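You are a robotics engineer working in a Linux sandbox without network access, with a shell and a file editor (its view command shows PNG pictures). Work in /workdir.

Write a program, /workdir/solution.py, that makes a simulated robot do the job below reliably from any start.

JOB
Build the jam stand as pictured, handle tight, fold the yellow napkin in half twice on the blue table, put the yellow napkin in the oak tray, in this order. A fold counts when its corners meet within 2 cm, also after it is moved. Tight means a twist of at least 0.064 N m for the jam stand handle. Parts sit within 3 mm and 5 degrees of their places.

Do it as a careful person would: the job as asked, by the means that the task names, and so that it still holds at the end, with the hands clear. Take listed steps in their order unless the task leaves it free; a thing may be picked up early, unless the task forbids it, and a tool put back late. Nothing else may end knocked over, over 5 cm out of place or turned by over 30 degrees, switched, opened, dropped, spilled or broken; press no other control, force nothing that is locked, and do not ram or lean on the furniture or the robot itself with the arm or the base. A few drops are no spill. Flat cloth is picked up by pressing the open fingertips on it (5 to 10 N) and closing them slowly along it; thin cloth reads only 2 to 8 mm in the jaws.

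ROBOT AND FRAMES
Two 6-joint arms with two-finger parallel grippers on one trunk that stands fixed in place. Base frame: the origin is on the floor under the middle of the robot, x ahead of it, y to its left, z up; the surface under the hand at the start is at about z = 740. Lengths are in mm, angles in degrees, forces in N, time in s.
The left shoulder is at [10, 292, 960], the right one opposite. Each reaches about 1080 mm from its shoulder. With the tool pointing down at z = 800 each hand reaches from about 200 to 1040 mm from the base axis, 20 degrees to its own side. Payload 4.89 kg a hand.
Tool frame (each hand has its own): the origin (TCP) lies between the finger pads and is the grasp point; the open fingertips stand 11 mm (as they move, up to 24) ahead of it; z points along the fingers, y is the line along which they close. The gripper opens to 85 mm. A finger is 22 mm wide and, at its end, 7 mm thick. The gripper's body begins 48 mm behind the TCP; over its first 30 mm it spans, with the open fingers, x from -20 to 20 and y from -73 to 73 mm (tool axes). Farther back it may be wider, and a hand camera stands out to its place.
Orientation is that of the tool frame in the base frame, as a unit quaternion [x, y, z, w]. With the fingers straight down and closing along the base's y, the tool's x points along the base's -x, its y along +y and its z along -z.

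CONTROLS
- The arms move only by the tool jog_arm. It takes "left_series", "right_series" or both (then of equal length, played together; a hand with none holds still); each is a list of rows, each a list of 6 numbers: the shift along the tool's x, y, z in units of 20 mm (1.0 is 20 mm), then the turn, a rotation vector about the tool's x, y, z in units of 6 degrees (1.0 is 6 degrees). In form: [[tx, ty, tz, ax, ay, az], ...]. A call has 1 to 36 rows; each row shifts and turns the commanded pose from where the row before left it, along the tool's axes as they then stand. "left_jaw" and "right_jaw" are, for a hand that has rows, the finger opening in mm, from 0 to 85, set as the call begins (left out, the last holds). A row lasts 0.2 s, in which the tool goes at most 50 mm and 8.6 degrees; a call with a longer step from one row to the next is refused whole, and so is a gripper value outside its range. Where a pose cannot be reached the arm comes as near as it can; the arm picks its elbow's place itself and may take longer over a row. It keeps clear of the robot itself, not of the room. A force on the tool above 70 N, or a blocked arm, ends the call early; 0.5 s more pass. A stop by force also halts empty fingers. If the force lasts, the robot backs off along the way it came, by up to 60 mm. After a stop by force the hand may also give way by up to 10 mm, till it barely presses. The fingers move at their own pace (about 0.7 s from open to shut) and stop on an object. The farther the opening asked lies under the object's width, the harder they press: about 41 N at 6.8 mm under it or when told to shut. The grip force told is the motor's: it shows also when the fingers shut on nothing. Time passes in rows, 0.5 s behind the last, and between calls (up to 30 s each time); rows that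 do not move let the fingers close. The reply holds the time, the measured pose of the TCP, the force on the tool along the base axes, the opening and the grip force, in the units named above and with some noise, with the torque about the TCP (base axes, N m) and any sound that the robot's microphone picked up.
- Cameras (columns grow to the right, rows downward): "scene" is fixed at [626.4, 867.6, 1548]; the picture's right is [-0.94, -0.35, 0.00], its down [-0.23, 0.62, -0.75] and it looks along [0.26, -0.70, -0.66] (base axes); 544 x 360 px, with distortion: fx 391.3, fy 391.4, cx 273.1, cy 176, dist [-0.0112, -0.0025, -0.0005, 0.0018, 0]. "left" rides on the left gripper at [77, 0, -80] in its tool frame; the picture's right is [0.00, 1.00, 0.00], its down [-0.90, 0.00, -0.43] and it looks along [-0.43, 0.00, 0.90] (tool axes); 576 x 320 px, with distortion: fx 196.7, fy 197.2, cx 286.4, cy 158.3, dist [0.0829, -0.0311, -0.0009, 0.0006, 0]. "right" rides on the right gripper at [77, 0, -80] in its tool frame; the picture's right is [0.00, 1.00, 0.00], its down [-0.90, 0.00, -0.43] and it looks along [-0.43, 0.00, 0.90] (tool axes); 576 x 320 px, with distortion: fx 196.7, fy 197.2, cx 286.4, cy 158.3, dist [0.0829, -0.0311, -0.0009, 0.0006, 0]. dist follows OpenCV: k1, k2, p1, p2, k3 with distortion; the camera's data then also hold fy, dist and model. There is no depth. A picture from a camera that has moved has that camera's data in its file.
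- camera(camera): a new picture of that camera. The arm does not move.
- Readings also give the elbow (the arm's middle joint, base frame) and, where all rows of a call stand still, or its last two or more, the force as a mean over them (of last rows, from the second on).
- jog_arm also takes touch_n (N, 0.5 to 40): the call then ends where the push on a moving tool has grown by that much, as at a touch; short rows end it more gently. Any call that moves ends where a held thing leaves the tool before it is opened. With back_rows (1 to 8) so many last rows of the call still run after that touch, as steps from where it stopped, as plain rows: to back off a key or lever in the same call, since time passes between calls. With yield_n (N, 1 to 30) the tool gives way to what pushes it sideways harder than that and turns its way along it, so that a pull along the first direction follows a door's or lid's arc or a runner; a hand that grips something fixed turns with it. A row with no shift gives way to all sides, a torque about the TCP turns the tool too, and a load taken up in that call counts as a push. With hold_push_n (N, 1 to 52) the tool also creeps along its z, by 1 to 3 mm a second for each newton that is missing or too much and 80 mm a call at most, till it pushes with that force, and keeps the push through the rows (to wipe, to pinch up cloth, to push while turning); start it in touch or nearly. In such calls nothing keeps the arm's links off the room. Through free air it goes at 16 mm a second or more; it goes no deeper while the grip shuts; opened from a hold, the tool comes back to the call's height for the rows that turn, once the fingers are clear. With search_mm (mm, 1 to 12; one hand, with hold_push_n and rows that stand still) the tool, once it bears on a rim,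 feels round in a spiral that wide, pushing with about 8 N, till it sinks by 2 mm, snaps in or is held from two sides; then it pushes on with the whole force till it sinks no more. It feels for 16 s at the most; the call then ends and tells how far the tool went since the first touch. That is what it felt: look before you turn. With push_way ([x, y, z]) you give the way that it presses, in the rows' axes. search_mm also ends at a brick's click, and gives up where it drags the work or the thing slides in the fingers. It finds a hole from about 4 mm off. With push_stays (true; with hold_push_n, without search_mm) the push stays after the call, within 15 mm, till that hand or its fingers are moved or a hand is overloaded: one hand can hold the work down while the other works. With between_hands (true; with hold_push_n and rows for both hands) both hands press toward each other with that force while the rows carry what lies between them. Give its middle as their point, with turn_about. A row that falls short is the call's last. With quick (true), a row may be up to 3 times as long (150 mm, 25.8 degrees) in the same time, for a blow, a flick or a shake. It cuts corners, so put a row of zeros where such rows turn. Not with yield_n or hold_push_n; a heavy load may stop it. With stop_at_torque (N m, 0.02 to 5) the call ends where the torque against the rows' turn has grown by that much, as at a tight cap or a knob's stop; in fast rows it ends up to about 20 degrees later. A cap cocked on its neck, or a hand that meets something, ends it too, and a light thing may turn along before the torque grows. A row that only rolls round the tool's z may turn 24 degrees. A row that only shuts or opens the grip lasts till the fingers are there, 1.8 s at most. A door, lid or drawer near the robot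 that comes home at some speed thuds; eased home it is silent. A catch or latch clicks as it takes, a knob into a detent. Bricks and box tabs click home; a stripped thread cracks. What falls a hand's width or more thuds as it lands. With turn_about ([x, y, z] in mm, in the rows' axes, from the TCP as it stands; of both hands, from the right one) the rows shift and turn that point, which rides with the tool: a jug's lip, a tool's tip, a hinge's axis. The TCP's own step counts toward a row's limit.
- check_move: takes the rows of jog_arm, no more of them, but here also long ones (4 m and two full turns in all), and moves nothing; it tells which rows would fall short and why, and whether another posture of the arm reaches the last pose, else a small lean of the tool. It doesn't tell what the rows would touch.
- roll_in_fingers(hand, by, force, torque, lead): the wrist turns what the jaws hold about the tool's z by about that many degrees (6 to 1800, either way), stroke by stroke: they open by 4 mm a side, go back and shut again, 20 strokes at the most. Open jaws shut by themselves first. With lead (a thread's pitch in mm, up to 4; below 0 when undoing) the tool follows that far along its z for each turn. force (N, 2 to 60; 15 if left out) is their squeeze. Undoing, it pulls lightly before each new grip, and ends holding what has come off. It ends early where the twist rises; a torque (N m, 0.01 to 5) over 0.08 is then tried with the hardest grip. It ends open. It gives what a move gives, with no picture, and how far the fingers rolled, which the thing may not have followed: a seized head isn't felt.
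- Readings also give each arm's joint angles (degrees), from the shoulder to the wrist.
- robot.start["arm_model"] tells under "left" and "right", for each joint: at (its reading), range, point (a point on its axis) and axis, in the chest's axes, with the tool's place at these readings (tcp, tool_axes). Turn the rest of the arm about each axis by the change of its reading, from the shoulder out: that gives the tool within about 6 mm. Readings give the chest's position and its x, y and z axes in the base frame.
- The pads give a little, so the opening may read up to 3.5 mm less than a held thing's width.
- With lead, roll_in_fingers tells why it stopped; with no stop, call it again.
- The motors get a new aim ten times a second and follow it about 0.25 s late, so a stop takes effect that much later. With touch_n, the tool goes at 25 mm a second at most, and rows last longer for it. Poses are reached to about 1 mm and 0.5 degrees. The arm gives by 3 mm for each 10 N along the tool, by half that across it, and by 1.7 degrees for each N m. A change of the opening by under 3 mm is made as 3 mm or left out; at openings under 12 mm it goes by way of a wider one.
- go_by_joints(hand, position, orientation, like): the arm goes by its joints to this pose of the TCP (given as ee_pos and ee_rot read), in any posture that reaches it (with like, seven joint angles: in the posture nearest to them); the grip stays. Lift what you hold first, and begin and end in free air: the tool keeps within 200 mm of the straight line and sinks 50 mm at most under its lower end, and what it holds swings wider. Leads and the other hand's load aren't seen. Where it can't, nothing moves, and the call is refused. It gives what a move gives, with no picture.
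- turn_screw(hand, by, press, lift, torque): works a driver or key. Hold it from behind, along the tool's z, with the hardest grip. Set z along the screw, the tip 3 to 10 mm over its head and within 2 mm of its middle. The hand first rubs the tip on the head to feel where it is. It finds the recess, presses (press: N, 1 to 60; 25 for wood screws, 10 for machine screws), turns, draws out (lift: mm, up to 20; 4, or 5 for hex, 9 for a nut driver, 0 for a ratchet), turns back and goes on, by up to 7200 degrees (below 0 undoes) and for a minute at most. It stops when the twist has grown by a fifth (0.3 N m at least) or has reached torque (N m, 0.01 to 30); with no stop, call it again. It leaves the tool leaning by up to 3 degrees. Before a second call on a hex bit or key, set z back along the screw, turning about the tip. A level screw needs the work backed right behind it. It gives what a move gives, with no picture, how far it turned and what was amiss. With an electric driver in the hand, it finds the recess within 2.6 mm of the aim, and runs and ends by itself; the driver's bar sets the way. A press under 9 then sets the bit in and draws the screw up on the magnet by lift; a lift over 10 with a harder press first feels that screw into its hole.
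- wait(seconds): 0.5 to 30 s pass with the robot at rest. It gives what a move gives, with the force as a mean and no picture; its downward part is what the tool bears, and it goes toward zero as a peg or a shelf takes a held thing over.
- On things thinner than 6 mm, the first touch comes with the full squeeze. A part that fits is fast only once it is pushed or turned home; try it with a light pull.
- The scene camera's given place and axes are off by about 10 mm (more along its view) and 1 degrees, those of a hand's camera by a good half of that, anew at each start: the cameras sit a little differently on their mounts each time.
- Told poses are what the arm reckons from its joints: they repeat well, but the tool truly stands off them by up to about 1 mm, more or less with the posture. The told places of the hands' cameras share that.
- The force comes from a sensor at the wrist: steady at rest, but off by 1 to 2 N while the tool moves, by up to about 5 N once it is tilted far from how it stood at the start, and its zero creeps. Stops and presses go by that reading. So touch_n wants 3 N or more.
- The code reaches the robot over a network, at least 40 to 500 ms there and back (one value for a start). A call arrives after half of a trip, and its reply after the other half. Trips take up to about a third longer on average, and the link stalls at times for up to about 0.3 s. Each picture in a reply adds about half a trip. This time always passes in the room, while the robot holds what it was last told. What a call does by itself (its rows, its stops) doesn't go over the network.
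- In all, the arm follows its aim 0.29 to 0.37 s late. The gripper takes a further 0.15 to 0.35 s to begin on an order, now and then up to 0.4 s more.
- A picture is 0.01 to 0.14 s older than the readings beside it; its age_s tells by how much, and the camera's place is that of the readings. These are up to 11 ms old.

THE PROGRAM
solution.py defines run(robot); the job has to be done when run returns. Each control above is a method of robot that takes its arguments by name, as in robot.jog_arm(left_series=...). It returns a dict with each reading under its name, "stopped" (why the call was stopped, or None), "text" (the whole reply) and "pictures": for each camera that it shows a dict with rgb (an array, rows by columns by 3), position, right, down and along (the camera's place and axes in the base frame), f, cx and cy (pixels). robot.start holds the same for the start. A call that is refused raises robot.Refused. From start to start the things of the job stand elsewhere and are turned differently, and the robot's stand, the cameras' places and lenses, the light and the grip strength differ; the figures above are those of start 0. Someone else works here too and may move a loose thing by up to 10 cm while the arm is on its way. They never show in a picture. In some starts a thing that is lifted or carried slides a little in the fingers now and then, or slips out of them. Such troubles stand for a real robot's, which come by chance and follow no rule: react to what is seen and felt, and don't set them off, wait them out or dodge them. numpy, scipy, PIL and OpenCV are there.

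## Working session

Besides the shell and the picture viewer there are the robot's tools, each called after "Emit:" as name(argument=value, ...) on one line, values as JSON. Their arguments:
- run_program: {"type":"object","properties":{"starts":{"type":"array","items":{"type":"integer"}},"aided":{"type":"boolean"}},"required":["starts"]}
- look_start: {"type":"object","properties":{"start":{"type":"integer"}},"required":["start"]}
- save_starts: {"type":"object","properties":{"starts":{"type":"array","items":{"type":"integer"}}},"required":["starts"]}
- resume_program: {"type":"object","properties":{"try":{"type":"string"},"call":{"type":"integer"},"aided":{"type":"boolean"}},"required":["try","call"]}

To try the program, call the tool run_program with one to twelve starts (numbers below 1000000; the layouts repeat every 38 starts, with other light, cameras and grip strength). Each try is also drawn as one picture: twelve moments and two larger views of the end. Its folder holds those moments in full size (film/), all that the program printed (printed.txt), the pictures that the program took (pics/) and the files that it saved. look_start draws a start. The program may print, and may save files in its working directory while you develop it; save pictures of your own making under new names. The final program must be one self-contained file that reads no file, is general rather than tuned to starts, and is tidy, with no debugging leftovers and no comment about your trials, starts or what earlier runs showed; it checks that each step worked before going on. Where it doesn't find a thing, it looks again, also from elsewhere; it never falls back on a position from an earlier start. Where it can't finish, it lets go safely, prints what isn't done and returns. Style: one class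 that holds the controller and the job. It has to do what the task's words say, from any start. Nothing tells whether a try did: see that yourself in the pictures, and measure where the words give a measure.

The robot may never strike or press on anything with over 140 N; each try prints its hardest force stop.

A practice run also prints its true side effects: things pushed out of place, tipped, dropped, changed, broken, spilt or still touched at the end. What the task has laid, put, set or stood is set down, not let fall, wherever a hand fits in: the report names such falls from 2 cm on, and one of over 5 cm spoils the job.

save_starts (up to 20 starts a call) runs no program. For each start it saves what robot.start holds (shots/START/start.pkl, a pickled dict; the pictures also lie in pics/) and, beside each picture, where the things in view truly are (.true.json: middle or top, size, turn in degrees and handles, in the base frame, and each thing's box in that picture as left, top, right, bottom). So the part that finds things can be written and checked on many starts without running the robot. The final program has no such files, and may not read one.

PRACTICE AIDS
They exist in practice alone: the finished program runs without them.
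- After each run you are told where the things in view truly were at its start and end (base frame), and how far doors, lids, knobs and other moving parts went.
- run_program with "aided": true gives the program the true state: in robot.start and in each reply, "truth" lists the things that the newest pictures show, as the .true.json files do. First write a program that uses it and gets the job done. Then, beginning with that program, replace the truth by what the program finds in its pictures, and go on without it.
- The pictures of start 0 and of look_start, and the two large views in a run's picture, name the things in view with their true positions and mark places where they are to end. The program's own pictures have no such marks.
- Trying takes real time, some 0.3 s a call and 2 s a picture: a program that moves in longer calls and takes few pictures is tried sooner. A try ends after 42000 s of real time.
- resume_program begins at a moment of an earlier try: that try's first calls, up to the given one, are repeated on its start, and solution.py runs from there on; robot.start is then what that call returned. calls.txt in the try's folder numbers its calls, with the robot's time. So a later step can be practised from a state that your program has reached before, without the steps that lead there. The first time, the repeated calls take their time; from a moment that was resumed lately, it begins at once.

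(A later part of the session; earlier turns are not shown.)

```bash
cd /workdir; ls; wc -l src/*.py; cat src/a_head.py src/b_vision.py
```

```text
__pycache__
dev
pics
runs
shots
solution.py
src
start0
view
  154 src/a_head.py
  259 src/b_vision.py
  166 src/c_move.py
  109 src/d_find.py
  313 src/e_stand.py
  163 src/f_napkin.py
   13 src/g_run.py
    3 src/z_end.py
 1180 total
"""Builds the jam stand, folds the napkin in half twice and lays it in the tray.

Lengths are in mm, angles in degrees, forces in N. The place of a thing is [x, y, z, yaw],
with z at its foot. The pose of a hand is (position of the TCP, rotation matrix).
"""
from contextlib import suppress
from types import SimpleNamespace

import cv2
import numpy as np
from scipy.ndimage import gaussian_filter, gaussian_filter1d
from scipy.optimize import least_squares
from scipy.spatial.transform import Rotation, Slerp

TABLE = 740.0
UP = np.array([0.0, 0.0, 1.0])
DOWN = np.diag([-1.0, 1.0, -1.0])
CAMERA = np.array([77.0, 0.0, -80.0])
HANDS = ('left', 'right')
SIDE = {'left': 1, 'right': -1}


def spin(axis, angle):
    return Rotation.from_rotvec(unit(axis) * angle, degrees=True).as_matrix()


def rx(angle):
    return spin((1, 0, 0), angle)


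def ry(angle):
    return spin((0, 1, 0), angle)


def rz(angle):
    return spin((0, 0, 1), angle)


def unit(vector):
    return np.asarray(vector, float) / np.linalg.norm(vector, axis=-1, keepdims=True)


def apart(a, b):
    """Level distance between two points or places."""
    return np.hypot(a[0] - b[0], a[1] - b[1])


def askew(R, S):
    """Angle between two turns."""
    return np.degrees(Rotation.from_matrix(R.T @ S).magnitude())


def wrap(angle, period):
    return (angle + period / 2) % period - period / 2


def shifted(place, offset):
    """The place that lies at an offset in the axes of another one."""
    return np.r_[place[:3] + rz(place[3]) @ offset, place[3]]


def solid(*levels, straight=(0, 0)):
    """Corners of a convex body from (height, radius) levels, round or with straight sides."""
    return np.array([rz(90 * quarter + angle)[:, 0] * radius + (x * straight[0] / 2, y * straight[1] / 2, height)
                     for height, radius in levels
                     for quarter, (x, y) in enumerate(((1, 1), (-1, 1), (-1, -1), (1, -1)))
                     for angle in range(0, 91, 10)])


def shape(bodies, colour, contrast, level, period=0, face=None):
    """A thing to look for: its convex bodies, its colour, the contrast that shows its outline best, the
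    height of its widest part, its symmetry in yaw and, if only one face stands out, the bodies of that face."""
    return SimpleNamespace(bodies=bodies, colour=colour, contrast=contrast, level=level, period=period, face=face or bodies)


def lying(middle, slope, height, grip, width, pitch):
    """How a part lies: where its middle is from its foot, the slope and the height of its axis. And how it is
    taken to be stood up: how far from its foot, its width there, and the angle between it and the fingers."""
    return SimpleNamespace(middle=middle, slope=slope, height=height, grip=grip, width=width, pitch=pitch)


def laid(bodies, name):
    """The bodies of a part that lies along x, with its middle at the origin and its foot toward -x."""
    part = LYING[name]
    return [(body - part.middle * UP) @ ry(90 - part.slope).T + part.height * UP for body in bodies]


# The parts and their number. The base is long in y, the spoon block in x.
PARTS = {'base': 1, 'block': 1, 'handle': 1, 'marmalade': 1, 'raspberry': 1, 'lid': 2, 'spoon': 2}
BASE_TOP, RECESS_FLOOR, HOLE_FLOOR, STUD, THREAD = 22, 13, 6, 9, 3
RECESS_AT, HOLE_AT, BLOCK_HOLE_AT, POT_HEIGHT, LID_PLUG, KNOB_AT = 53, 32, 26, 60, 6, 111
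HANDLE = [solid((0, 8), (11, 8), (18, 5)), solid((18, 5), (93, 5)), solid((93, 5), (99, 14), (112, 14), (116, 9))]
SPOON = [solid((0, 4.5), (3, 6), (62, 6), (84, 4.5)),
         solid(*[(99 - 17 * np.cos(a), 12 * np.sin(a)) for a in np.linspace(0, np.pi, 9)]) * (0.35, 1, 1)]
POT, JAM = [solid((0, 28), (POT_HEIGHT, 28))], [solid((4, 24), (44, 24))]
LID = [solid((LID_PLUG, 28), (9, 28)), solid((0, 9), (27, 9), (29, 6))]

# The seats of the parts, those of the base in the order of the leaflet, and how deep they are.
SEATS = {'base': [('handle', (0, 0, BASE_TOP)), ('marmalade', (0, RECESS_AT, RECESS_FLOOR)), ('raspberry', (0, -RECESS_AT, RECESS_FLOOR))]
         + [('lid', (0, side * RECESS_AT, RECESS_FLOOR + POT_HEIGHT - LID_PLUG)) for side in (1, -1)]
         + [('spoon', (side * HOLE_AT, 0, HOLE_FLOOR)) for side in (1, -1)],
         'block': [('spoon', (side * BLOCK_HOLE_AT, 0, HOLE_FLOOR)) for side in (-1, 1)]}
DEPTHS = {'handle': STUD - THREAD, 'marmalade': BASE_TOP - RECESS_FLOOR, 'raspberry': BASE_TOP - RECESS_FLOOR,
          'lid': LID_PLUG, 'spoon': BASE_TOP - HOLE_FLOOR}

# How standing parts are taken: height of the grip, opening before it, width in the jaws.
GRIPS = {'marmalade': (57, 72, 56), 'raspberry': (57, 72, 56), 'lid': (39, 35, 17.6), 'spoon': (106, 40, 23.7)}
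LYING = {'handle': lying(58, 3.4, 11.3, 70, 9.7, 72), 'spoon': lying(58, 0, 6, 70, 11, 60),
         'marmalade': lying(24, 0, 28, 38, 56, 45), 'raspberry': lying(24, 0, 28, 38, 56, 45)}

SHAPES = {
    'base': shape([solid((2, 45), (4, 47), (19, 47), (BASE_TOP, 45), straight=(0, 92))], 'walnut', 'dark', 22, 180),
    'block': shape([solid((0, 1), (22, 1), straight=(98, 38))], 'ash', 'tint', 22, 180),
    'handle': shape(HANDLE, 'steel', 'odd', 112),
    'marmalade': shape(POT, 'marmalade', 'glow', 44, face=[solid((44, 24))]),
    'raspberry': shape(POT, 'raspberry', 'glow', 44, face=[solid((44, 24))]),
    'lid': shape(LID, 'beech', 'glow', 9),
    'spoon': shape(SPOON, 'beech', 'glow', 99, 180),
    'lying handle': shape(laid(HANDLE, 'handle'), 'steel', 'odd', 11, 360),
    'lying marmalade': shape(laid(POT, 'marmalade'), 'marmalade', 'red', 28, 360, laid(JAM, 'marmalade')),
    'lying raspberry': shape(laid(POT, 'raspberry'), 'raspberry', 'red', 28, 360, laid(JAM, 'raspberry')),
    'lying spoon': shape(laid(SPOON, 'spoon'), 'beech', 'tint', 6, 360),
    'tray': shape([solid((0, 18), (35, 22), straight=(216, 216))], 'oak', 'tint', 35, 90),
}
# The shapes in which each part may be found loose on the table.
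FORMS = {part: [part] * (part not in ('handle', 'spoon')) + ['lying ' + part] * (part in LYING) for part in PARTS}

# The napkin is pinched with this opening, so far inside its hem, which takes up so much of its length.
PINCH, INSET, GATHER = 42, 15, 16
# Its corners hang so far over the table's edge, where all layers can be taken together.
OVERHANG = 14


class Job:
    """The controller of both arms and the job that they do."""

    class Hitch(Exception):
        """A step did not go as it should."""

    def __init__(self, robot):
        self.robot = robot
        self.reply = robot.start
        self.aim = {hand: self.pose(hand) for hand in HANDS}
        self.idle_wrench = {hand: self.wrench(hand) for hand in HANDS}
        self.mounting = {hand: np.zeros(6) for hand in HANDS}
        self.blue = {}
        self.loose = {form: [] for forms in FORMS.values() for form in forms}
        self.riders = {'base': [], 'block': list(SEATS['block'])}
        self.held = None
        self.tight = False
        self.napkin = None
        self.table_edge = None
        self.crest = None

    # ---- Seeing ----

    def look(self, hand):
        return self.make_view(hand, self.robot.camera(camera=hand)['pictures'][hand])

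    def make_view(self, hand, picture):
        """A picture with its camera, the pixels not hidden by the fingers and its colour classes."""
        view = SimpleNamespace(
            rgb=picture['rgb'].astype(np.float32), lens=picture['dist'],
            focal=np.array([picture['f'], picture['fy']]), centre=np.array([picture['cx'], picture['cy']]),
            told=(np.array(picture['position']), np.array([picture[k] for k in ('right', 'down', 'along')]).T))
        self.mount(view, self.mounting[hand])
        view.free = ~self.cover(view, self.fingers(hand))
        self.classify(hand, view)
        return view

    def fingers(self, hand):
        """Convex bodies round the fingers of a hand as they now stand."""
        p, R = self.pose(hand)
        half, tip = self.width(hand) / 2, self.tip(self.width(hand))
        links = ([(14, half - 3, tip + 4), (14, half + 12, tip + 4), (16, half - 4, tip - 45), (16, half + 22, tip - 45)],
                 [(18, half - 4, tip - 38), (18, half + 26, tip - 30), (22, 0, -52), (22, half + 42, -42)])
        return [p + np.array([(e * x, s * y, z) for x, y, z in link for e in (1, -1)]) @ R.T for link in links for s in (1, -1)]

    def classify(self, hand, view):
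        """Sorts the pixels by their colour against that of the blue table."""
        logs = np.log(cv2.GaussianBlur(view.rgb, (0, 0), 0.7) + 8)
        tones = np.dstack([logs[..., 0] - logs[..., 2], logs[..., 0] - logs[..., 1], logs.mean(2)])
        if hand not in self.blue:
            found, seen = self.sample(view, tones, self.grid(view.eye, 450, TABLE, 8))
            found = found[seen & (found[..., 0] > -0.7)]
            self.blue[hand] = np.median(found[found[:, 0] < np.percentile(found[:, 0], 8) + 0.12], 0)
        blue = self.blue[hand]
        warm, red, light = np.moveaxis(tones - blue, 2, 0)
        r, b = (view.rgb[..., 0] + 8) * np.float32(np.exp(-blue[0])), view.rgb[..., 2] + 8
        scale, tint = np.float32(np.exp(blue[2])), np.tanh(np.log(r / b) / 0.6)
        around = (np.float32(cv2.medianBlur(np.uint8(tint * 120 + 128), 61)) - 128) / 120
        view.contrasts = {'tint': tint, 'odd': np.tanh((tint - around) / 0.22), 'glow': (r - b) / scale, 'dark': -b / scale,
                          'red': np.log((view.rgb[..., 0] + 8) / (view.rgb[..., 1] + 8))}
        view.colours = {name: mask.astype(np.float32) for name, mask in {
            'table': abs(warm) < 0.25,
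            'steel': (warm > 0.1) & (warm < 0.36) & (light > -0.6),
            'walnut': (warm > 0.36) & (warm < 1) & (red > 0.52 * warm) & (red < 0.8 * warm) & (light < 0.25),
            'marmalade': ((warm > 1.2) & (red > 0.55) & (red < 0.62 * warm)
                          | (warm > 0.5) & (red > 0.55 * warm) & (red < 0.8 * warm) & (light > 0.05)),
            'raspberry': (warm > 0.3) & (red > 0.82 * warm),
            'beech': (warm > 0.62) & (warm < 1.02) & (abs(red - 0.46 * warm) < 0.045),
            'ash': (warm > 0.42) & (warm < 0.95) & (abs(red - 0.47 * warm) < 0.045),
            'oak': (warm > 0.72) & (warm < 1.3) & (abs(red - 0.435 * warm) < 0.055),
            'yellow': (warm > 1.3) & (red < 0.55),
            'cloth': (warm > 0.33) & (red < 0.16 + 0.2 * warm) & (light > -0.6)}.items()}

    @staticmethod
    def mount(view, error):
        """Places the camera of a view, given the shift and turn by which it is off its told place."""
        view.eye = view.told[0] + view.told[1] @ error[:3]
        view.axes = view.told[1] @ Rotation.from_rotvec(error[3:], degrees=True).as_matrix()

    @staticmethod
    def project(view, points):
        """Pixels of points in the base frame; far outside the picture where they can't be in it."""
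        local = (points - view.eye) @ view.axes
        x, y = np.moveaxis(local[..., :2] / np.maximum(local[..., 2:], 1), -1, 0)
        k1, k2, p1, p2, k3 = view.lens
        r = np.minimum(x * x + y * y, 2.8)
        gain = 1 + r * (k1 + r * (k2 + r * k3))
        bent = np.stack([x * gain + 2 * p1 * x * y + p2 * (r + 2 * x * x),
                         y * gain + 2 * p2 * x * y + p1 * (r + 2 * y * y)], -1)
        return np.clip(bent * view.focal + view.centre, -9999, 9999).astype(np.float32)

    def cover(self, view, bodies):
        """The pixels that convex bodies cover."""
        mask = np.zeros(view.rgb.shape[:2], np.uint8)
        for body in bodies:
            cv2.fillConvexPoly(mask, cv2.convexHull(np.int32(self.project(view, body) * 8)), 1, shift=3)
        return mask > 0

    def sample(self, view, image, points, free=None):
        """Values of an image at a table of points, and which of these are in sight."""
        pixels = self.project(view, points)
        free = view.free if free is None else free
        return (cv2.remap(image, pixels, None, cv2.INTER_LINEAR, borderMode=cv2.BORDER_REPLICATE),
                cv2.remap(np.uint8(free), pixels, None, cv2.INTER_NEAREST) > 0)

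    @staticmethod
    def grid(centre, half, z, step):
        steps = np.arange(-half, half + step / 2, step)
        x, y = np.meshgrid(centre[0] + steps, centre[1] + steps, indexing='ij')
        return np.dstack([x, y, np.full_like(x, z)])

    @staticmethod
    def placed(bodies, place):
        return [body @ rz(place[3]).T + place[:3] for body in bodies]

    def outline(self, view, bodies):
        """Points all round the silhouettes of convex bodies, with their outward normals."""
        points, normals = [], []
        for body in bodies:
            local = (body - view.eye) @ view.axes
            flat = np.float32(local[:, :2] / local[:, 2:] * view.focal)
            hull = cv2.convexHull(flat, returnPoints=False)[:, 0]
            hull = np.r_[hull, hull[0]]
            run = np.r_[0, np.cumsum(np.linalg.norm(np.diff(flat[hull], axis=0), axis=1))]
            stops = np.arange(1, run[-1], max(2, run[-1] / 200))
            before, at, after = (np.transpose([np.interp(stops + d, run, c) for c in body[hull].T]) for d in (-1, 0, 1))
            normal = unit(np.cross(after - before, at - view.eye))
            points.append(at)
            normals.append(normal * np.sign(((at - body.mean(0)) * normal).sum(1))[:, None])
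        return np.vstack(points), np.vstack(normals)

    def fit(self, view, name, guess, hidden=(), play=(20, 20, 0, 20), reach=7):
        """Moves a shape onto the edges in a view.

        hidden: bodies that may stand in front of it. play: how far each number of the guess may be off.
        Returns the place, the share of the outline that is in sight, and the share of that on an edge.
        """
        kind, place, grow = SHAPES[name], np.array(guess, float), 0.0
        free = view.free & (cv2.dilate(np.uint8(self.cover(view, hidden)), np.ones((5, 5), np.uint8)) == 0)
        image = view.contrasts[kind.contrast]
        stiff = 4 / np.maximum(np.r_[np.multiply(play, (1, 1, 1, kind.period > 0)), 1], 1e-3) ** 2
        for span in (reach, reach / 2 + 1, 3, 2.5):
            bodies = self.placed(kind.face, place)
            if ((np.vstack(bodies) - view.eye) @ view.axes[:, 2]).min() < 20:
                return place, 0.0, 0.0
            points, normals = self.outline(view, bodies)
            pixel = np.linalg.norm(points - view.eye, axis=1).mean() / view.focal[0]
            margin, count = 10, int(4 * span / pixel) + 1
            offsets = np.arange(-count - margin, count + margin + 1) * pixel / 4 + grow
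            values, seen = self.sample(view, image, points[:, None] + offsets[:, None] * normals[:, None], free)
            outer = self.sample(view, image, (points + 2 * pixel * normals)[None], ~self.cover(view, bodies))[1][0]
            inner = ~outer & self.sample(view, image, points[None], np.ones_like(free))[1][0]
            seen = seen.all(1) & outer
            sight = seen.sum() / max((~inner).sum(), 1)
            if seen.sum() < 12:
                return place, 0.0, 0.0
            fall = -gaussian_filter1d(values[seen], 3, axis=1, order=1)[:, margin:-margin]
            best, sharp = fall.argmax(1), fall.max(1)
            real = (best > 0) & (best < 2 * count) & (sharp > max(0.25 * np.median(sharp), 0.006))
            if real.sum() < 10:
                return place, sight, 0.0
            off, normals, arms = offsets[margin + best[real]], normals[seen][real], points[seen][real] - place[:3]
            rates = np.c_[normals, np.radians(np.cross(arms, normals)[:, 2]), np.ones(len(off))]
            weights = np.ones(len(off))
            for k in range(8):
                change = np.linalg.solve(rates.T * weights @ rates + np.diag(stiff),
                                         rates.T * weights @ off - stiff * np.r_[place - guess, 0])
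                miss = off - rates @ change
                weights = 1 / (1 + (miss / max(0.4 * pixel, span / 2 ** k)) ** 2)
            place, grow = place + change[:4], np.clip(change[4], -2, 2)
        return place, sight, (abs(miss + change[4] - grow) < max(0.8, 0.8 * pixel)).sum() / seen.sum()

    def candidates(self, view, name, centre, reach, z=TABLE):
        """Rough places, with scores, where a patch of a thing's colour has its form."""
        kind = SHAPES[name]
        size = np.linalg.norm(np.vstack(kind.face)[:, :2], axis=1).max()
        step = max(2.0, size / 40)
        half = int((size + 12) / step) + 1
        points = self.grid(centre, reach + size, z + kind.level, step)
        own, seen = self.sample(view, view.colours[kind.colour], points)
        seen = np.float32(seen)
        rim = cv2.getStructuringElement(cv2.MORPH_ELLIPSE, (2 * int(max(10 / step, 3)) + 1,) * 2)
        yaws, scores = np.arange(0, max(kind.period, 1), 6), []

        def share(kernel):
            total, count = (cv2.filter2D(image, -1, kernel / kernel.sum(), borderType=cv2.BORDER_CONSTANT)
                            for image in (own * seen, seen))
            return total / np.maximum(count, 0.7)

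        for yaw in yaws:
            inside = np.zeros((2 * half + 1,) * 2, np.uint8)
            for body in self.placed(kind.face, np.array([0, 0, 0, yaw])):
                cv2.fillConvexPoly(inside, cv2.convexHull(np.int32((body[:, 1::-1] / step + half) * 8)), 1, shift=3)
            scores.append(share(inside) - share(cv2.dilate(inside, rim) - inside))
        score, turn, found = np.max(scores, 0), yaws[np.argmax(scores, 0)], []
        score[abs(points[..., :2] - centre[:2]).max(2) > reach] = 0
        while score.max() > 0.3 and len(found) < 4:
            at = np.unravel_index(score.argmax(), score.shape)
            found.append((np.r_[points[at], turn[at]] - [0, 0, kind.level, 0], score[at]))
            score[np.linalg.norm(points - points[at], axis=2) < min(1.5 * size, 60)] = 0
        return found

    def from_above(self, views, colour, points):
        """For points on a level, the share of the views that see a colour there, and how many see them."""
        votes, count = np.zeros((2,) + points.shape[:2])
        for view in views:
            values, seen = self.sample(view, view.colours[colour], points)
            seen &= np.linalg.norm(points - view.eye, axis=2) < 2.2 * (view.eye[2] - points[..., 2])
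            votes += values * seen
            count += seen
        return votes / np.maximum(count, 1), count

    def cloth(self, views, centre, z=TABLE + 2):
        """The napkin as it lies: the points that it covers, the rectangle round them, and whether it is all in sight."""
        points = self.grid(centre, 420, z, 1.5)
        share, count = self.from_above(views, 'cloth', points)
        mask = np.uint8((share > 0.5) & (points[..., 0] > (self.table_edge or 0)))
        mask = cv2.morphologyEx(mask, cv2.MORPH_CLOSE, np.ones((3, 3), np.uint8))
        labels = cv2.connectedComponents(cv2.morphologyEx(mask, cv2.MORPH_OPEN, np.ones((5, 5), np.uint8)))[1]
        yellow = np.bincount(labels.ravel(), (self.from_above(views, 'yellow', points)[0] * (labels > 0)).ravel())
        if yellow.max() < 300:
            return None
        mask = labels == yellow.argmax()
        border = (cv2.dilate(np.uint8(mask), np.ones((5, 5), np.uint8)) > 0) & ~mask
        covered = points[mask][:, :2]
        yaw = wrap(cv2.minAreaRect(np.float32(covered))[2], 90)
        low, high = np.percentile(covered @ rz(yaw)[:2, :2], [0.5, 99.5], axis=0)
        return SimpleNamespace(points=covered, centre=rz(yaw) @ np.r_[(low + high) / 2, z], yaw=yaw,
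                               size=(high - low) / 0.99, whole=(count[border] > 0).mean() > 0.97)

    def sightings(self, views, centre, z, search):
        """Directions, in each camera's axes, toward patches of the napkin's check that three views or more show."""
        points, half, tops, rows = self.grid(centre, 220, z, 1.0), 20, [], []
        for view in views:
            top, seen = self.sample(view, np.log((view.rgb[..., 2] + 20) / (view.rgb[..., 0] + 20)), points)
            rays = points - view.eye
            seen &= (rays @ view.axes[:, 2]) * np.linalg.norm(rays, axis=2) / -rays[..., 2] < 520
            tops.append((cv2.GaussianBlur(top, (0, 0), 1.5), seen))
        for i, j in np.mgrid[33:408:24, 33:408:24].reshape(2, -1).T:
            wide = np.s_[i - half - search:i + half + search + 1, j - half - search:j + half + search + 1]
            showing = [k for k, (_, seen) in enumerate(tops) if seen[wide].all()]
            if len(showing) < 3:
                continue
            patch, row = tops[showing[0]][0][i - half:i + half + 1, j - half:j + half + 1], np.zeros((len(views), 3))
            if patch.std() < 0.08:
                continue
            for k in showing:
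                score = cv2.matchTemplate(tops[k][0][wide], patch, cv2.TM_CCOEFF_NORMED)
                a, b = np.unravel_index(score.argmax(), score.shape)
                if score[a, b] > 0.8 and min(a, b) > 0 and max(a, b) < 2 * search:
                    fine = [(c[0] - c[2]) / (2 * (c[0] - 2 * c[1] + c[2])) for c in (score[a - 1:a + 2, b], score[a, b - 1:b + 2])]
                    row[k] = unit((points[i, j] + np.r_[np.add((a, b), fine) - search, 0] - views[k].eye) @ views[k].axes)
            if row.any(1).sum() >= 3:
                rows.append(row)
        return np.array(rows)

    def solve_mounting(self, views, centre):
        """The camera's error at which the sightings of all views meet, or None if they don't."""
        def misses(error):
            for view in views:
                self.mount(view, error)
            eyes = np.array([view.eye for view in views])
            rays = np.einsum('kab,nkb->nka', np.array([view.axes for view in views]), sightings)
            across = (np.eye(3) - rays[..., None] * rays[..., None, :]) * used[..., None, None]
            meet = np.linalg.solve(across.sum(1), np.einsum('nkab,kb->na', across, eyes)[..., None])[..., 0]
            return np.einsum('nkab,nkb->nka', across, meet[:, None] - eyes)[used], np.median(meet[:, 2])

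        error, z = np.zeros(6), TABLE + 1
        for view in views:
            self.mount(view, error)
        for search in (13, 5, 3):
            sightings = self.sightings(views, centre, z, search)
            if len(sightings) < 15:
                return None
            used = sightings.any(2)
            error = least_squares(lambda e: np.r_[misses(e)[0].ravel(), e / [6, 6, 6, 0.6, 0.6, 0.6]],
                                  error, loss='soft_l1', f_scale=0.5).x
            miss, z = misses(error)
        return error if np.median(np.linalg.norm(miss, axis=1)) < 0.4 and abs(z - TABLE) < 5 else None
```

```bash
cd /workdir; cat src/c_move.py src/d_find.py
```

```text
    # ---- Moving ----

    def pose(self, hand):
        return np.array(self.reply[hand + '_ee_pos']), Rotation.from_quat(self.reply[hand + '_ee_rot']).as_matrix()

    def width(self, hand):
        return self.reply[hand + '_width']

    def wrench(self, hand):
        return np.array([self.reply[hand + '_force'], self.reply[hand + '_torque']])

    @staticmethod
    def tip(opening):
        """How far the fingertips stand ahead of the TCP."""
        return np.interp(opening, [0, 20, 40, 60, 85], [24.5, 24, 22.5, 19, 11])

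    def by_tips(self, point, R, opening=0):
        """The pose that puts the middle between the fingertips at a point."""
        return np.asarray(point, float) - self.tip(opening) * R[:, 2], R

    def send(self, control, hands, **arguments):
        """Calls a control and notes the poses from which the next rows start: the measured ones, less the arm's give."""
        try:
            self.reply = control(**arguments)
        except self.robot.Refused as refusal:
            raise self.Hitch(str(refusal))
        pressing = self.reply['stopped'] or 'touch_n' in arguments or 'hold_push_n' in arguments
        for hand in hands:
            p, R = self.pose(hand)
            if not pressing and np.linalg.norm((self.wrench(hand) - self.idle_wrench[hand])[0]) < 6:
                self.idle_wrench[hand] = self.wrench(hand)
            force, torque = self.wrench(hand) - self.idle_wrench[hand]
            self.aim[hand] = p - R @ (force @ R * [0.15, 0.15, 0.3]), Rotation.from_rotvec(-1.7 * torque, degrees=True).as_matrix() @ R

    def jog(self, rows, jaw, **options):
        """Plays rows. Tells whether a touch that was asked for ended them; any other stop is a hitch."""
        for hand in rows:
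            if jaw is not None:
                options[hand + '_jaw'] = jaw
        for first in range(0, max(map(len, rows.values())), 36):
            series = {hand + '_series': rows[hand][first:first + 36] for hand in rows}
            self.send(self.robot.jog_arm, rows, **series, **options)
            stop = self.reply['stopped']
            if stop and 'touch_n' in options and 'changed by as much' in stop:
                return True
            if stop:
                raise self.Hitch(stop)
        return False

    def move(self, ways, jaw=None, step=40.0, **options):
        """Moves hands together along straight lines through their lists of poses."""
        rows, now = {hand: [] for hand in ways}, dict(self.aim)
        for poses in zip(*ways.values()):
            legs = {}
            for hand, (p, R) in zip(ways, poses):
                start, S = now[hand]
                now[hand] = np.asarray(p, float), S if R is None else R
                legs[hand] = S, now[hand][0] - start, Rotation.from_matrix(S.T @ now[hand][1]).as_rotvec(degrees=True)
            count = int(max(max(np.linalg.norm(shift) / step, np.linalg.norm(turn) / 8) for _, shift, turn in legs.values())) + 1
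            for hand, (S, shift, turn) in legs.items():
                for k in range(count):
                    R = S @ Rotation.from_rotvec(turn * k / count, degrees=True).as_matrix()
                    rows[hand].append((np.r_[shift @ R / 20, turn / 6] / count).tolist())
        if self.jog({hand: rows[hand] + [[0.0] * 6] for hand in ways}, jaw, **options):
            return True
        for hand in ways:
            p, R = self.pose(hand)
            if np.linalg.norm(p - now[hand][0]) > 10 or askew(R, now[hand][1]) > 6:
                raise self.Hitch(f'the {hand} hand did not get to its aim')
        return False

    def go(self, hand, p, R=None, **options):
        return self.move({hand: [(p, R)]}, **options)

    def stay(self, hands, jaw=None, rows=3, **options):
        self.jog({hand: [[0.0] * 6] * rows for hand in hands}, jaw, **options)

    def joints(self, hand, p, R):
        """The six angles with which an arm takes a pose in its usual posture, or None."""
        model, joints = self.robot.start['arm_model'][hand], [0, 1, 3, 4, 5, 6]
        chest = np.array(self.robot.start['chest axes']).T
        p, R = (p - np.array(self.robot.start['chest position'])) @ chest, chest.T @ R
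        home = np.array(model['at'])[joints]
        angles = home + (0, 0, 0, 0, 0, np.degrees(np.arctan2(R[0, 1] + R[1, 0], R[1, 1] - R[0, 0])))
        for _ in range(60):
            turn, shift, points, axes = np.eye(3), np.zeros(3), [], []
            for k, angle in zip(joints, angles - home):
                point, joint = np.array(model['point'][k]), spin(model['axis'][k], angle)
                points.append(turn @ point + shift)
                axes.append(turn @ unit(model['axis'][k]))
                turn, shift = turn @ joint, shift + turn @ (point - joint @ point)
            tcp, tool = turn @ model['tcp'] + shift, turn @ np.array(model['tool_axes']).T
            error = np.r_[(p - tcp) / 200, Rotation.from_matrix(R @ tool.T).as_rotvec()]
            if abs(error).max() < 2e-3:
                return np.r_[angles[:5], wrap(angles[5], 360)]
            rates = np.vstack([np.cross(axes, tcp - points).T / 200, np.transpose(axes)])
            change = rates.T @ np.linalg.solve(rates @ rates.T + 1e-3 * np.eye(6), error)
            angles += np.degrees(change * min(1, 0.4 / abs(change).max()))
            angles[2] = max(angles[2], 2)
        return None

    def reaches(self, hand, p, R, bend=15):
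        """Whether an arm can take a pose with its elbow still bent and its wrist clear of its stops."""
        angles = self.joints(hand, p, R)
        return angles is not None and angles[2] > bend and -60 < angles[3] < 268 and 20 < angles[4] < 160 and abs(angles[5]) < 168

    def room(self, poses, opening, but=None):
        """The least gap between the hand, with what it holds, and the things on the table."""
        half = opening / 2
        balls = [(0, side * y, z, radius) for side in (1, -1) for y, z, radius in
                 ((half + 2, self.tip(opening) - 9, 10), (half + 9, -8, 12), (half + 12, -30, 15), (half / 2 + 32, -55, 20))]
        balls = np.array(balls + [(0, 0, -68, 20), (0, 0, -115, 40), (0, 0, -190, 45), (80, 0, -95, 30)])
        if self.held:
            corners = np.vstack(self.held_bodies(np.zeros(3), np.eye(3)))[::3]
            balls = np.vstack([balls, np.c_[corners, np.zeros(len(corners))]])
        posts = [(0, 0, 0, 0)]
        for name, place in self.things():
            if but is None or apart(place, but) > 8:
                for body in SHAPES[name].bodies:
                    low, high = body.min(0), body.max(0)
                    radius = (high - low)[:2].min() / 2
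                    posts += [np.r_[shifted(place, np.r_[at, high[2]])[:3], radius]
                              for at in np.linspace(low[:2] + radius, high[:2] - radius, 5)]
        posts = np.array(posts)
        gaps = np.array([p + balls[:, :3] @ R.T for p, R in poses])[:, :, None] - posts[:, :3]
        aside = np.maximum(np.linalg.norm(gaps[..., :2], axis=3) - posts[:, 3], 0)
        return (np.hypot(aside, np.maximum(gaps[..., 2], 0)) - balls[:, 3, None]).min()

    def raised(self, hand, p, R, z):
        """A position lifted to a height, and drawn in if that is beyond the arm's reach."""
        if p[2] >= z:
            return p
        spots = [np.array([p[0] - back, p[1], z]) for back in range(0, 120, 12)]
        return next((spot for spot in spots if self.reaches(hand, spot, R, 10)), spots[0])

    def route(self, p, R, opening):
        """The lowest way of the right hand to a pose that passes everything: up, across by a slight detour or none, and down."""
        start, S = self.aim['right']
        roll, last = self.reply['right_joint angles'][6], self.joints('right', p, R)
        turns = [S, rz(last[0] - (roll + last[5]) / 2) @ DOWN, R] if last is not None and abs(last[5] - roll) > 140 else [S, R]
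        blend = Slerp(np.linspace(0, 1, len(turns)), Rotation.from_matrix(turns))(np.linspace(0, 1, 26)).as_matrix()
        gap = np.clip(self.room([(p, R)], opening) - 3, 6, 16)
        for z in np.arange(min(start[2], p[2], 1000), 1020, 12):
            a, b = self.raised('right', start, S, z), self.raised('right', p, R, z)
            for detour in (0, 0.25, -0.25, 0.45, -0.45) if self.held else (0,):
                middle = (a + b) / 2 + detour * np.cross(UP, b - a)
                if (self.room(zip(np.linspace([a, middle], [middle, b], 13, axis=1).reshape(-1, 3), blend), opening) > gap
                        and (not detour or self.reaches('right', middle, blend[13]))):
                    return [(a, S), (middle, blend[13]), (b, R), (p, R)]
        return [(a, S), ((a + b) / 2, blend[13]), (b, R), (p, R)]

    def travel(self, p, R, jaw=None):
        self.move({'right': self.route(p, R, max(self.width('right'), jaw or 0))}, jaw, 30 if self.held else 40)

    def overlook(self, hand, point, distance, roll=0):
        """A pose whose camera has a point in the middle of the part of its picture that the fingers leave free."""
        for lean in range(-8, 40, 4):
            R = rx(roll) @ ry(-lean) @ DOWN
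            p = np.asarray(point[:3], float) - R @ (CAMERA + distance * ry(-8)[:, 2])
            if self.reaches(hand, p, R, 25):
                break
        return p, R

    def park(self, hand):
        return [(np.array([580, SIDE[hand] * 330, 1040]), DOWN)]

    # ---- Knowing where things are ----

    def calibrate(self, hand):
        """Finds how a hand's camera truly sits, from six views of the napkin's check."""
        side, other = SIDE[hand], HANDS[hand == 'left']
        self.move({other: self.park(other), hand: [((740, side * 60, 1000), DOWN)]}, jaw=85)
        for _ in range(3):
            views = [self.look(hand)]
            napkin = self.cloth(views, (830, 0))
            if napkin is None:
                self.go(hand, self.aim[hand][0] + (0, side * 150, 0))
                continue
            for offset, yaw, pitch in (((-115, 30, 120), 0, -25), ((-45, 70, 130), 75, -10), ((-85, 90, 180), 75, 15),
                                       ((-105, 50, 120), 0, 15), ((-75, 10, 140), -75, 25)):
                self.go(hand, napkin.centre + np.multiply(offset, (1, side, 1)), rz(-side * yaw) @ ry(pitch) @ DOWN)
                views.append(self.look(hand))
            self.go(hand, napkin.centre + (-95, side * 60, 260), DOWN)
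            error = self.solve_mounting(views, napkin.centre)
            if error is not None:
                self.mounting[hand] = error
                return views
        raise self.Hitch(f'the {hand} camera could not be calibrated on the napkin')

    def things(self):
        """Shapes and places of all parts that are known to be on the table."""
        return [thing for name, places in self.loose.items() for place in places
                for thing in [(name, place)] + self.riding(name, place)]

    def riding(self, name, place):
        return [(rider, shifted(place, offset)) for rider, offset in self.riders.get(name, ())]

    def lacking(self, part):
        """How many parts of a kind are neither known to be in a seat nor to be loose on the table."""
        seated = [name for riders in self.riders.values() for name, _ in riders]
        return PARTS[part] - seated.count(part) - sum(len(self.loose[form]) for form in FORMS[part])

    def held_bodies(self, p, R):
        return [p + (self.held.foot + body @ self.held.axes.T) @ R.T for body in SHAPES[self.held.name].bodies]

    def refine(self, view, name, guess, **options):
        """Fits a thing in a view, minding whatever may stand in front of it."""
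        level = guess[2] + SHAPES[name].level
        others = [(other, place) for other, places in self.loose.items() if other != name for place in places]
        others += [rider for other, place in others + [(name, guess)] for rider in self.riding(other, place)]
        hidden = [body for other, place in others if other != name or apart(place, guess) > 12
                  for body in self.placed(SHAPES[other].bodies, place) if body[:, 2].max() > level + 8]
        if self.held:
            hidden += self.held_bodies(*self.pose('right'))
        guesses = [guess]
        if name.startswith('lying'):
            guesses = [shifted(guess, (slide, 0, 0)) + (0, 0, 0, turn) for turn in (0, 180) for slide in (0, -8, 8)]
        place, sight, match = max((self.fit(view, name, start, hidden, **options) for start in guesses), key=lambda found: found[2])
        place[3] = wrap(place[3], SHAPES[name].period or 360)
        return place, sight, match

    def search(self, view, name, centre, reach):
        """The things of a shape that a view shows clearly: how clearly, the shape and the place."""
        found = []
        for guess, score in self.candidates(view, name, np.asarray(centre), reach):
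            place, sight, match = self.refine(view, name, guess)
            loaded = name == 'base' and self.riders['base']
            if sight > 0.5 and match > 0.6 and score * match > (0.25 if loaded else 0.45):
                found.append((score * match, name, place))
        return sorted(found, key=lambda thing: -thing[0])

    def note_seated(self, view, carrier, seat):
        """Counts a part as being in a seat of the base or the block if a view shows it there."""
        name, due = seat[0], shifted(self.loose[carrier][0], seat[1])
        place, sight, match = self.refine(view, name, due, play=(10, 10, 0, 0))
        clear, near = (0.42, 6) if name in ('handle', 'spoon') else (0.68, 4.5)
        if sight > 0.3 and match > clear and apart(place, due) < near:
            self.riders[carrier].append(seat)

    def find_more(self, view, part, centre):
        """Looks for what is lacking of a kind of part, in its seats and then on the table."""
        for carrier, seats in SEATS.items():
            for seat in seats:
                if seat[0] == part and self.lacking(part) and self.loose[carrier] and seat not in self.riders[carrier]:
                    self.note_seated(view, carrier, seat)
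        found = [thing for form in FORMS[part] if self.lacking(part) for thing in self.search(view, form, centre, 290)]
        for _, form, place in sorted(found, key=lambda thing: -thing[0]):
            if self.lacking(part) and all(part not in other or apart(place, at) > 35 for other, at in self.things()):
                self.loose[form].append(place)

    def survey(self):
        """Looks over the parts, from one place after another, until each is found where it now is."""
        for x, y in ((745, -340), (900, -400), (720, -500), (900, -200), (680, -200), (780, -40)):
            self.travel(*self.overlook('right', (x, y, TABLE), 360), jaw=85)
            view = self.look('right')
            for name, places in self.loose.items():
                fits = [(old,) + self.refine(view, name, old) for old in places]
                places[:] = [old if sight < 0.5 else new for old, new, sight, match in fits if sight < 0.5 or match > 0.55]
            for part in filter(self.lacking, PARTS):
                self.find_more(view, part, (x + 60, y))
            if not any(map(self.lacking, PARTS)):
                return
        raise self.Hitch('not found: ' + ', '.join(filter(self.lacking, PARTS)))

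    def confirm(self, name, index=0):
        """Takes a close look at a loose thing just before acting on it."""
        old = self.loose[name][index]
        place, sight, match = self.refine(self.look('right'), name, old)
        if sight < 0.15 or match < 0.5:
            raise self.Hitch(f'the {name} is no longer where it was')
        if name == 'base' and apart(place, old) < 4:
            place = old + wrap(place - old, 180) * sight / (sight + 0.5)
        self.loose[name][index] = place
        return place
```

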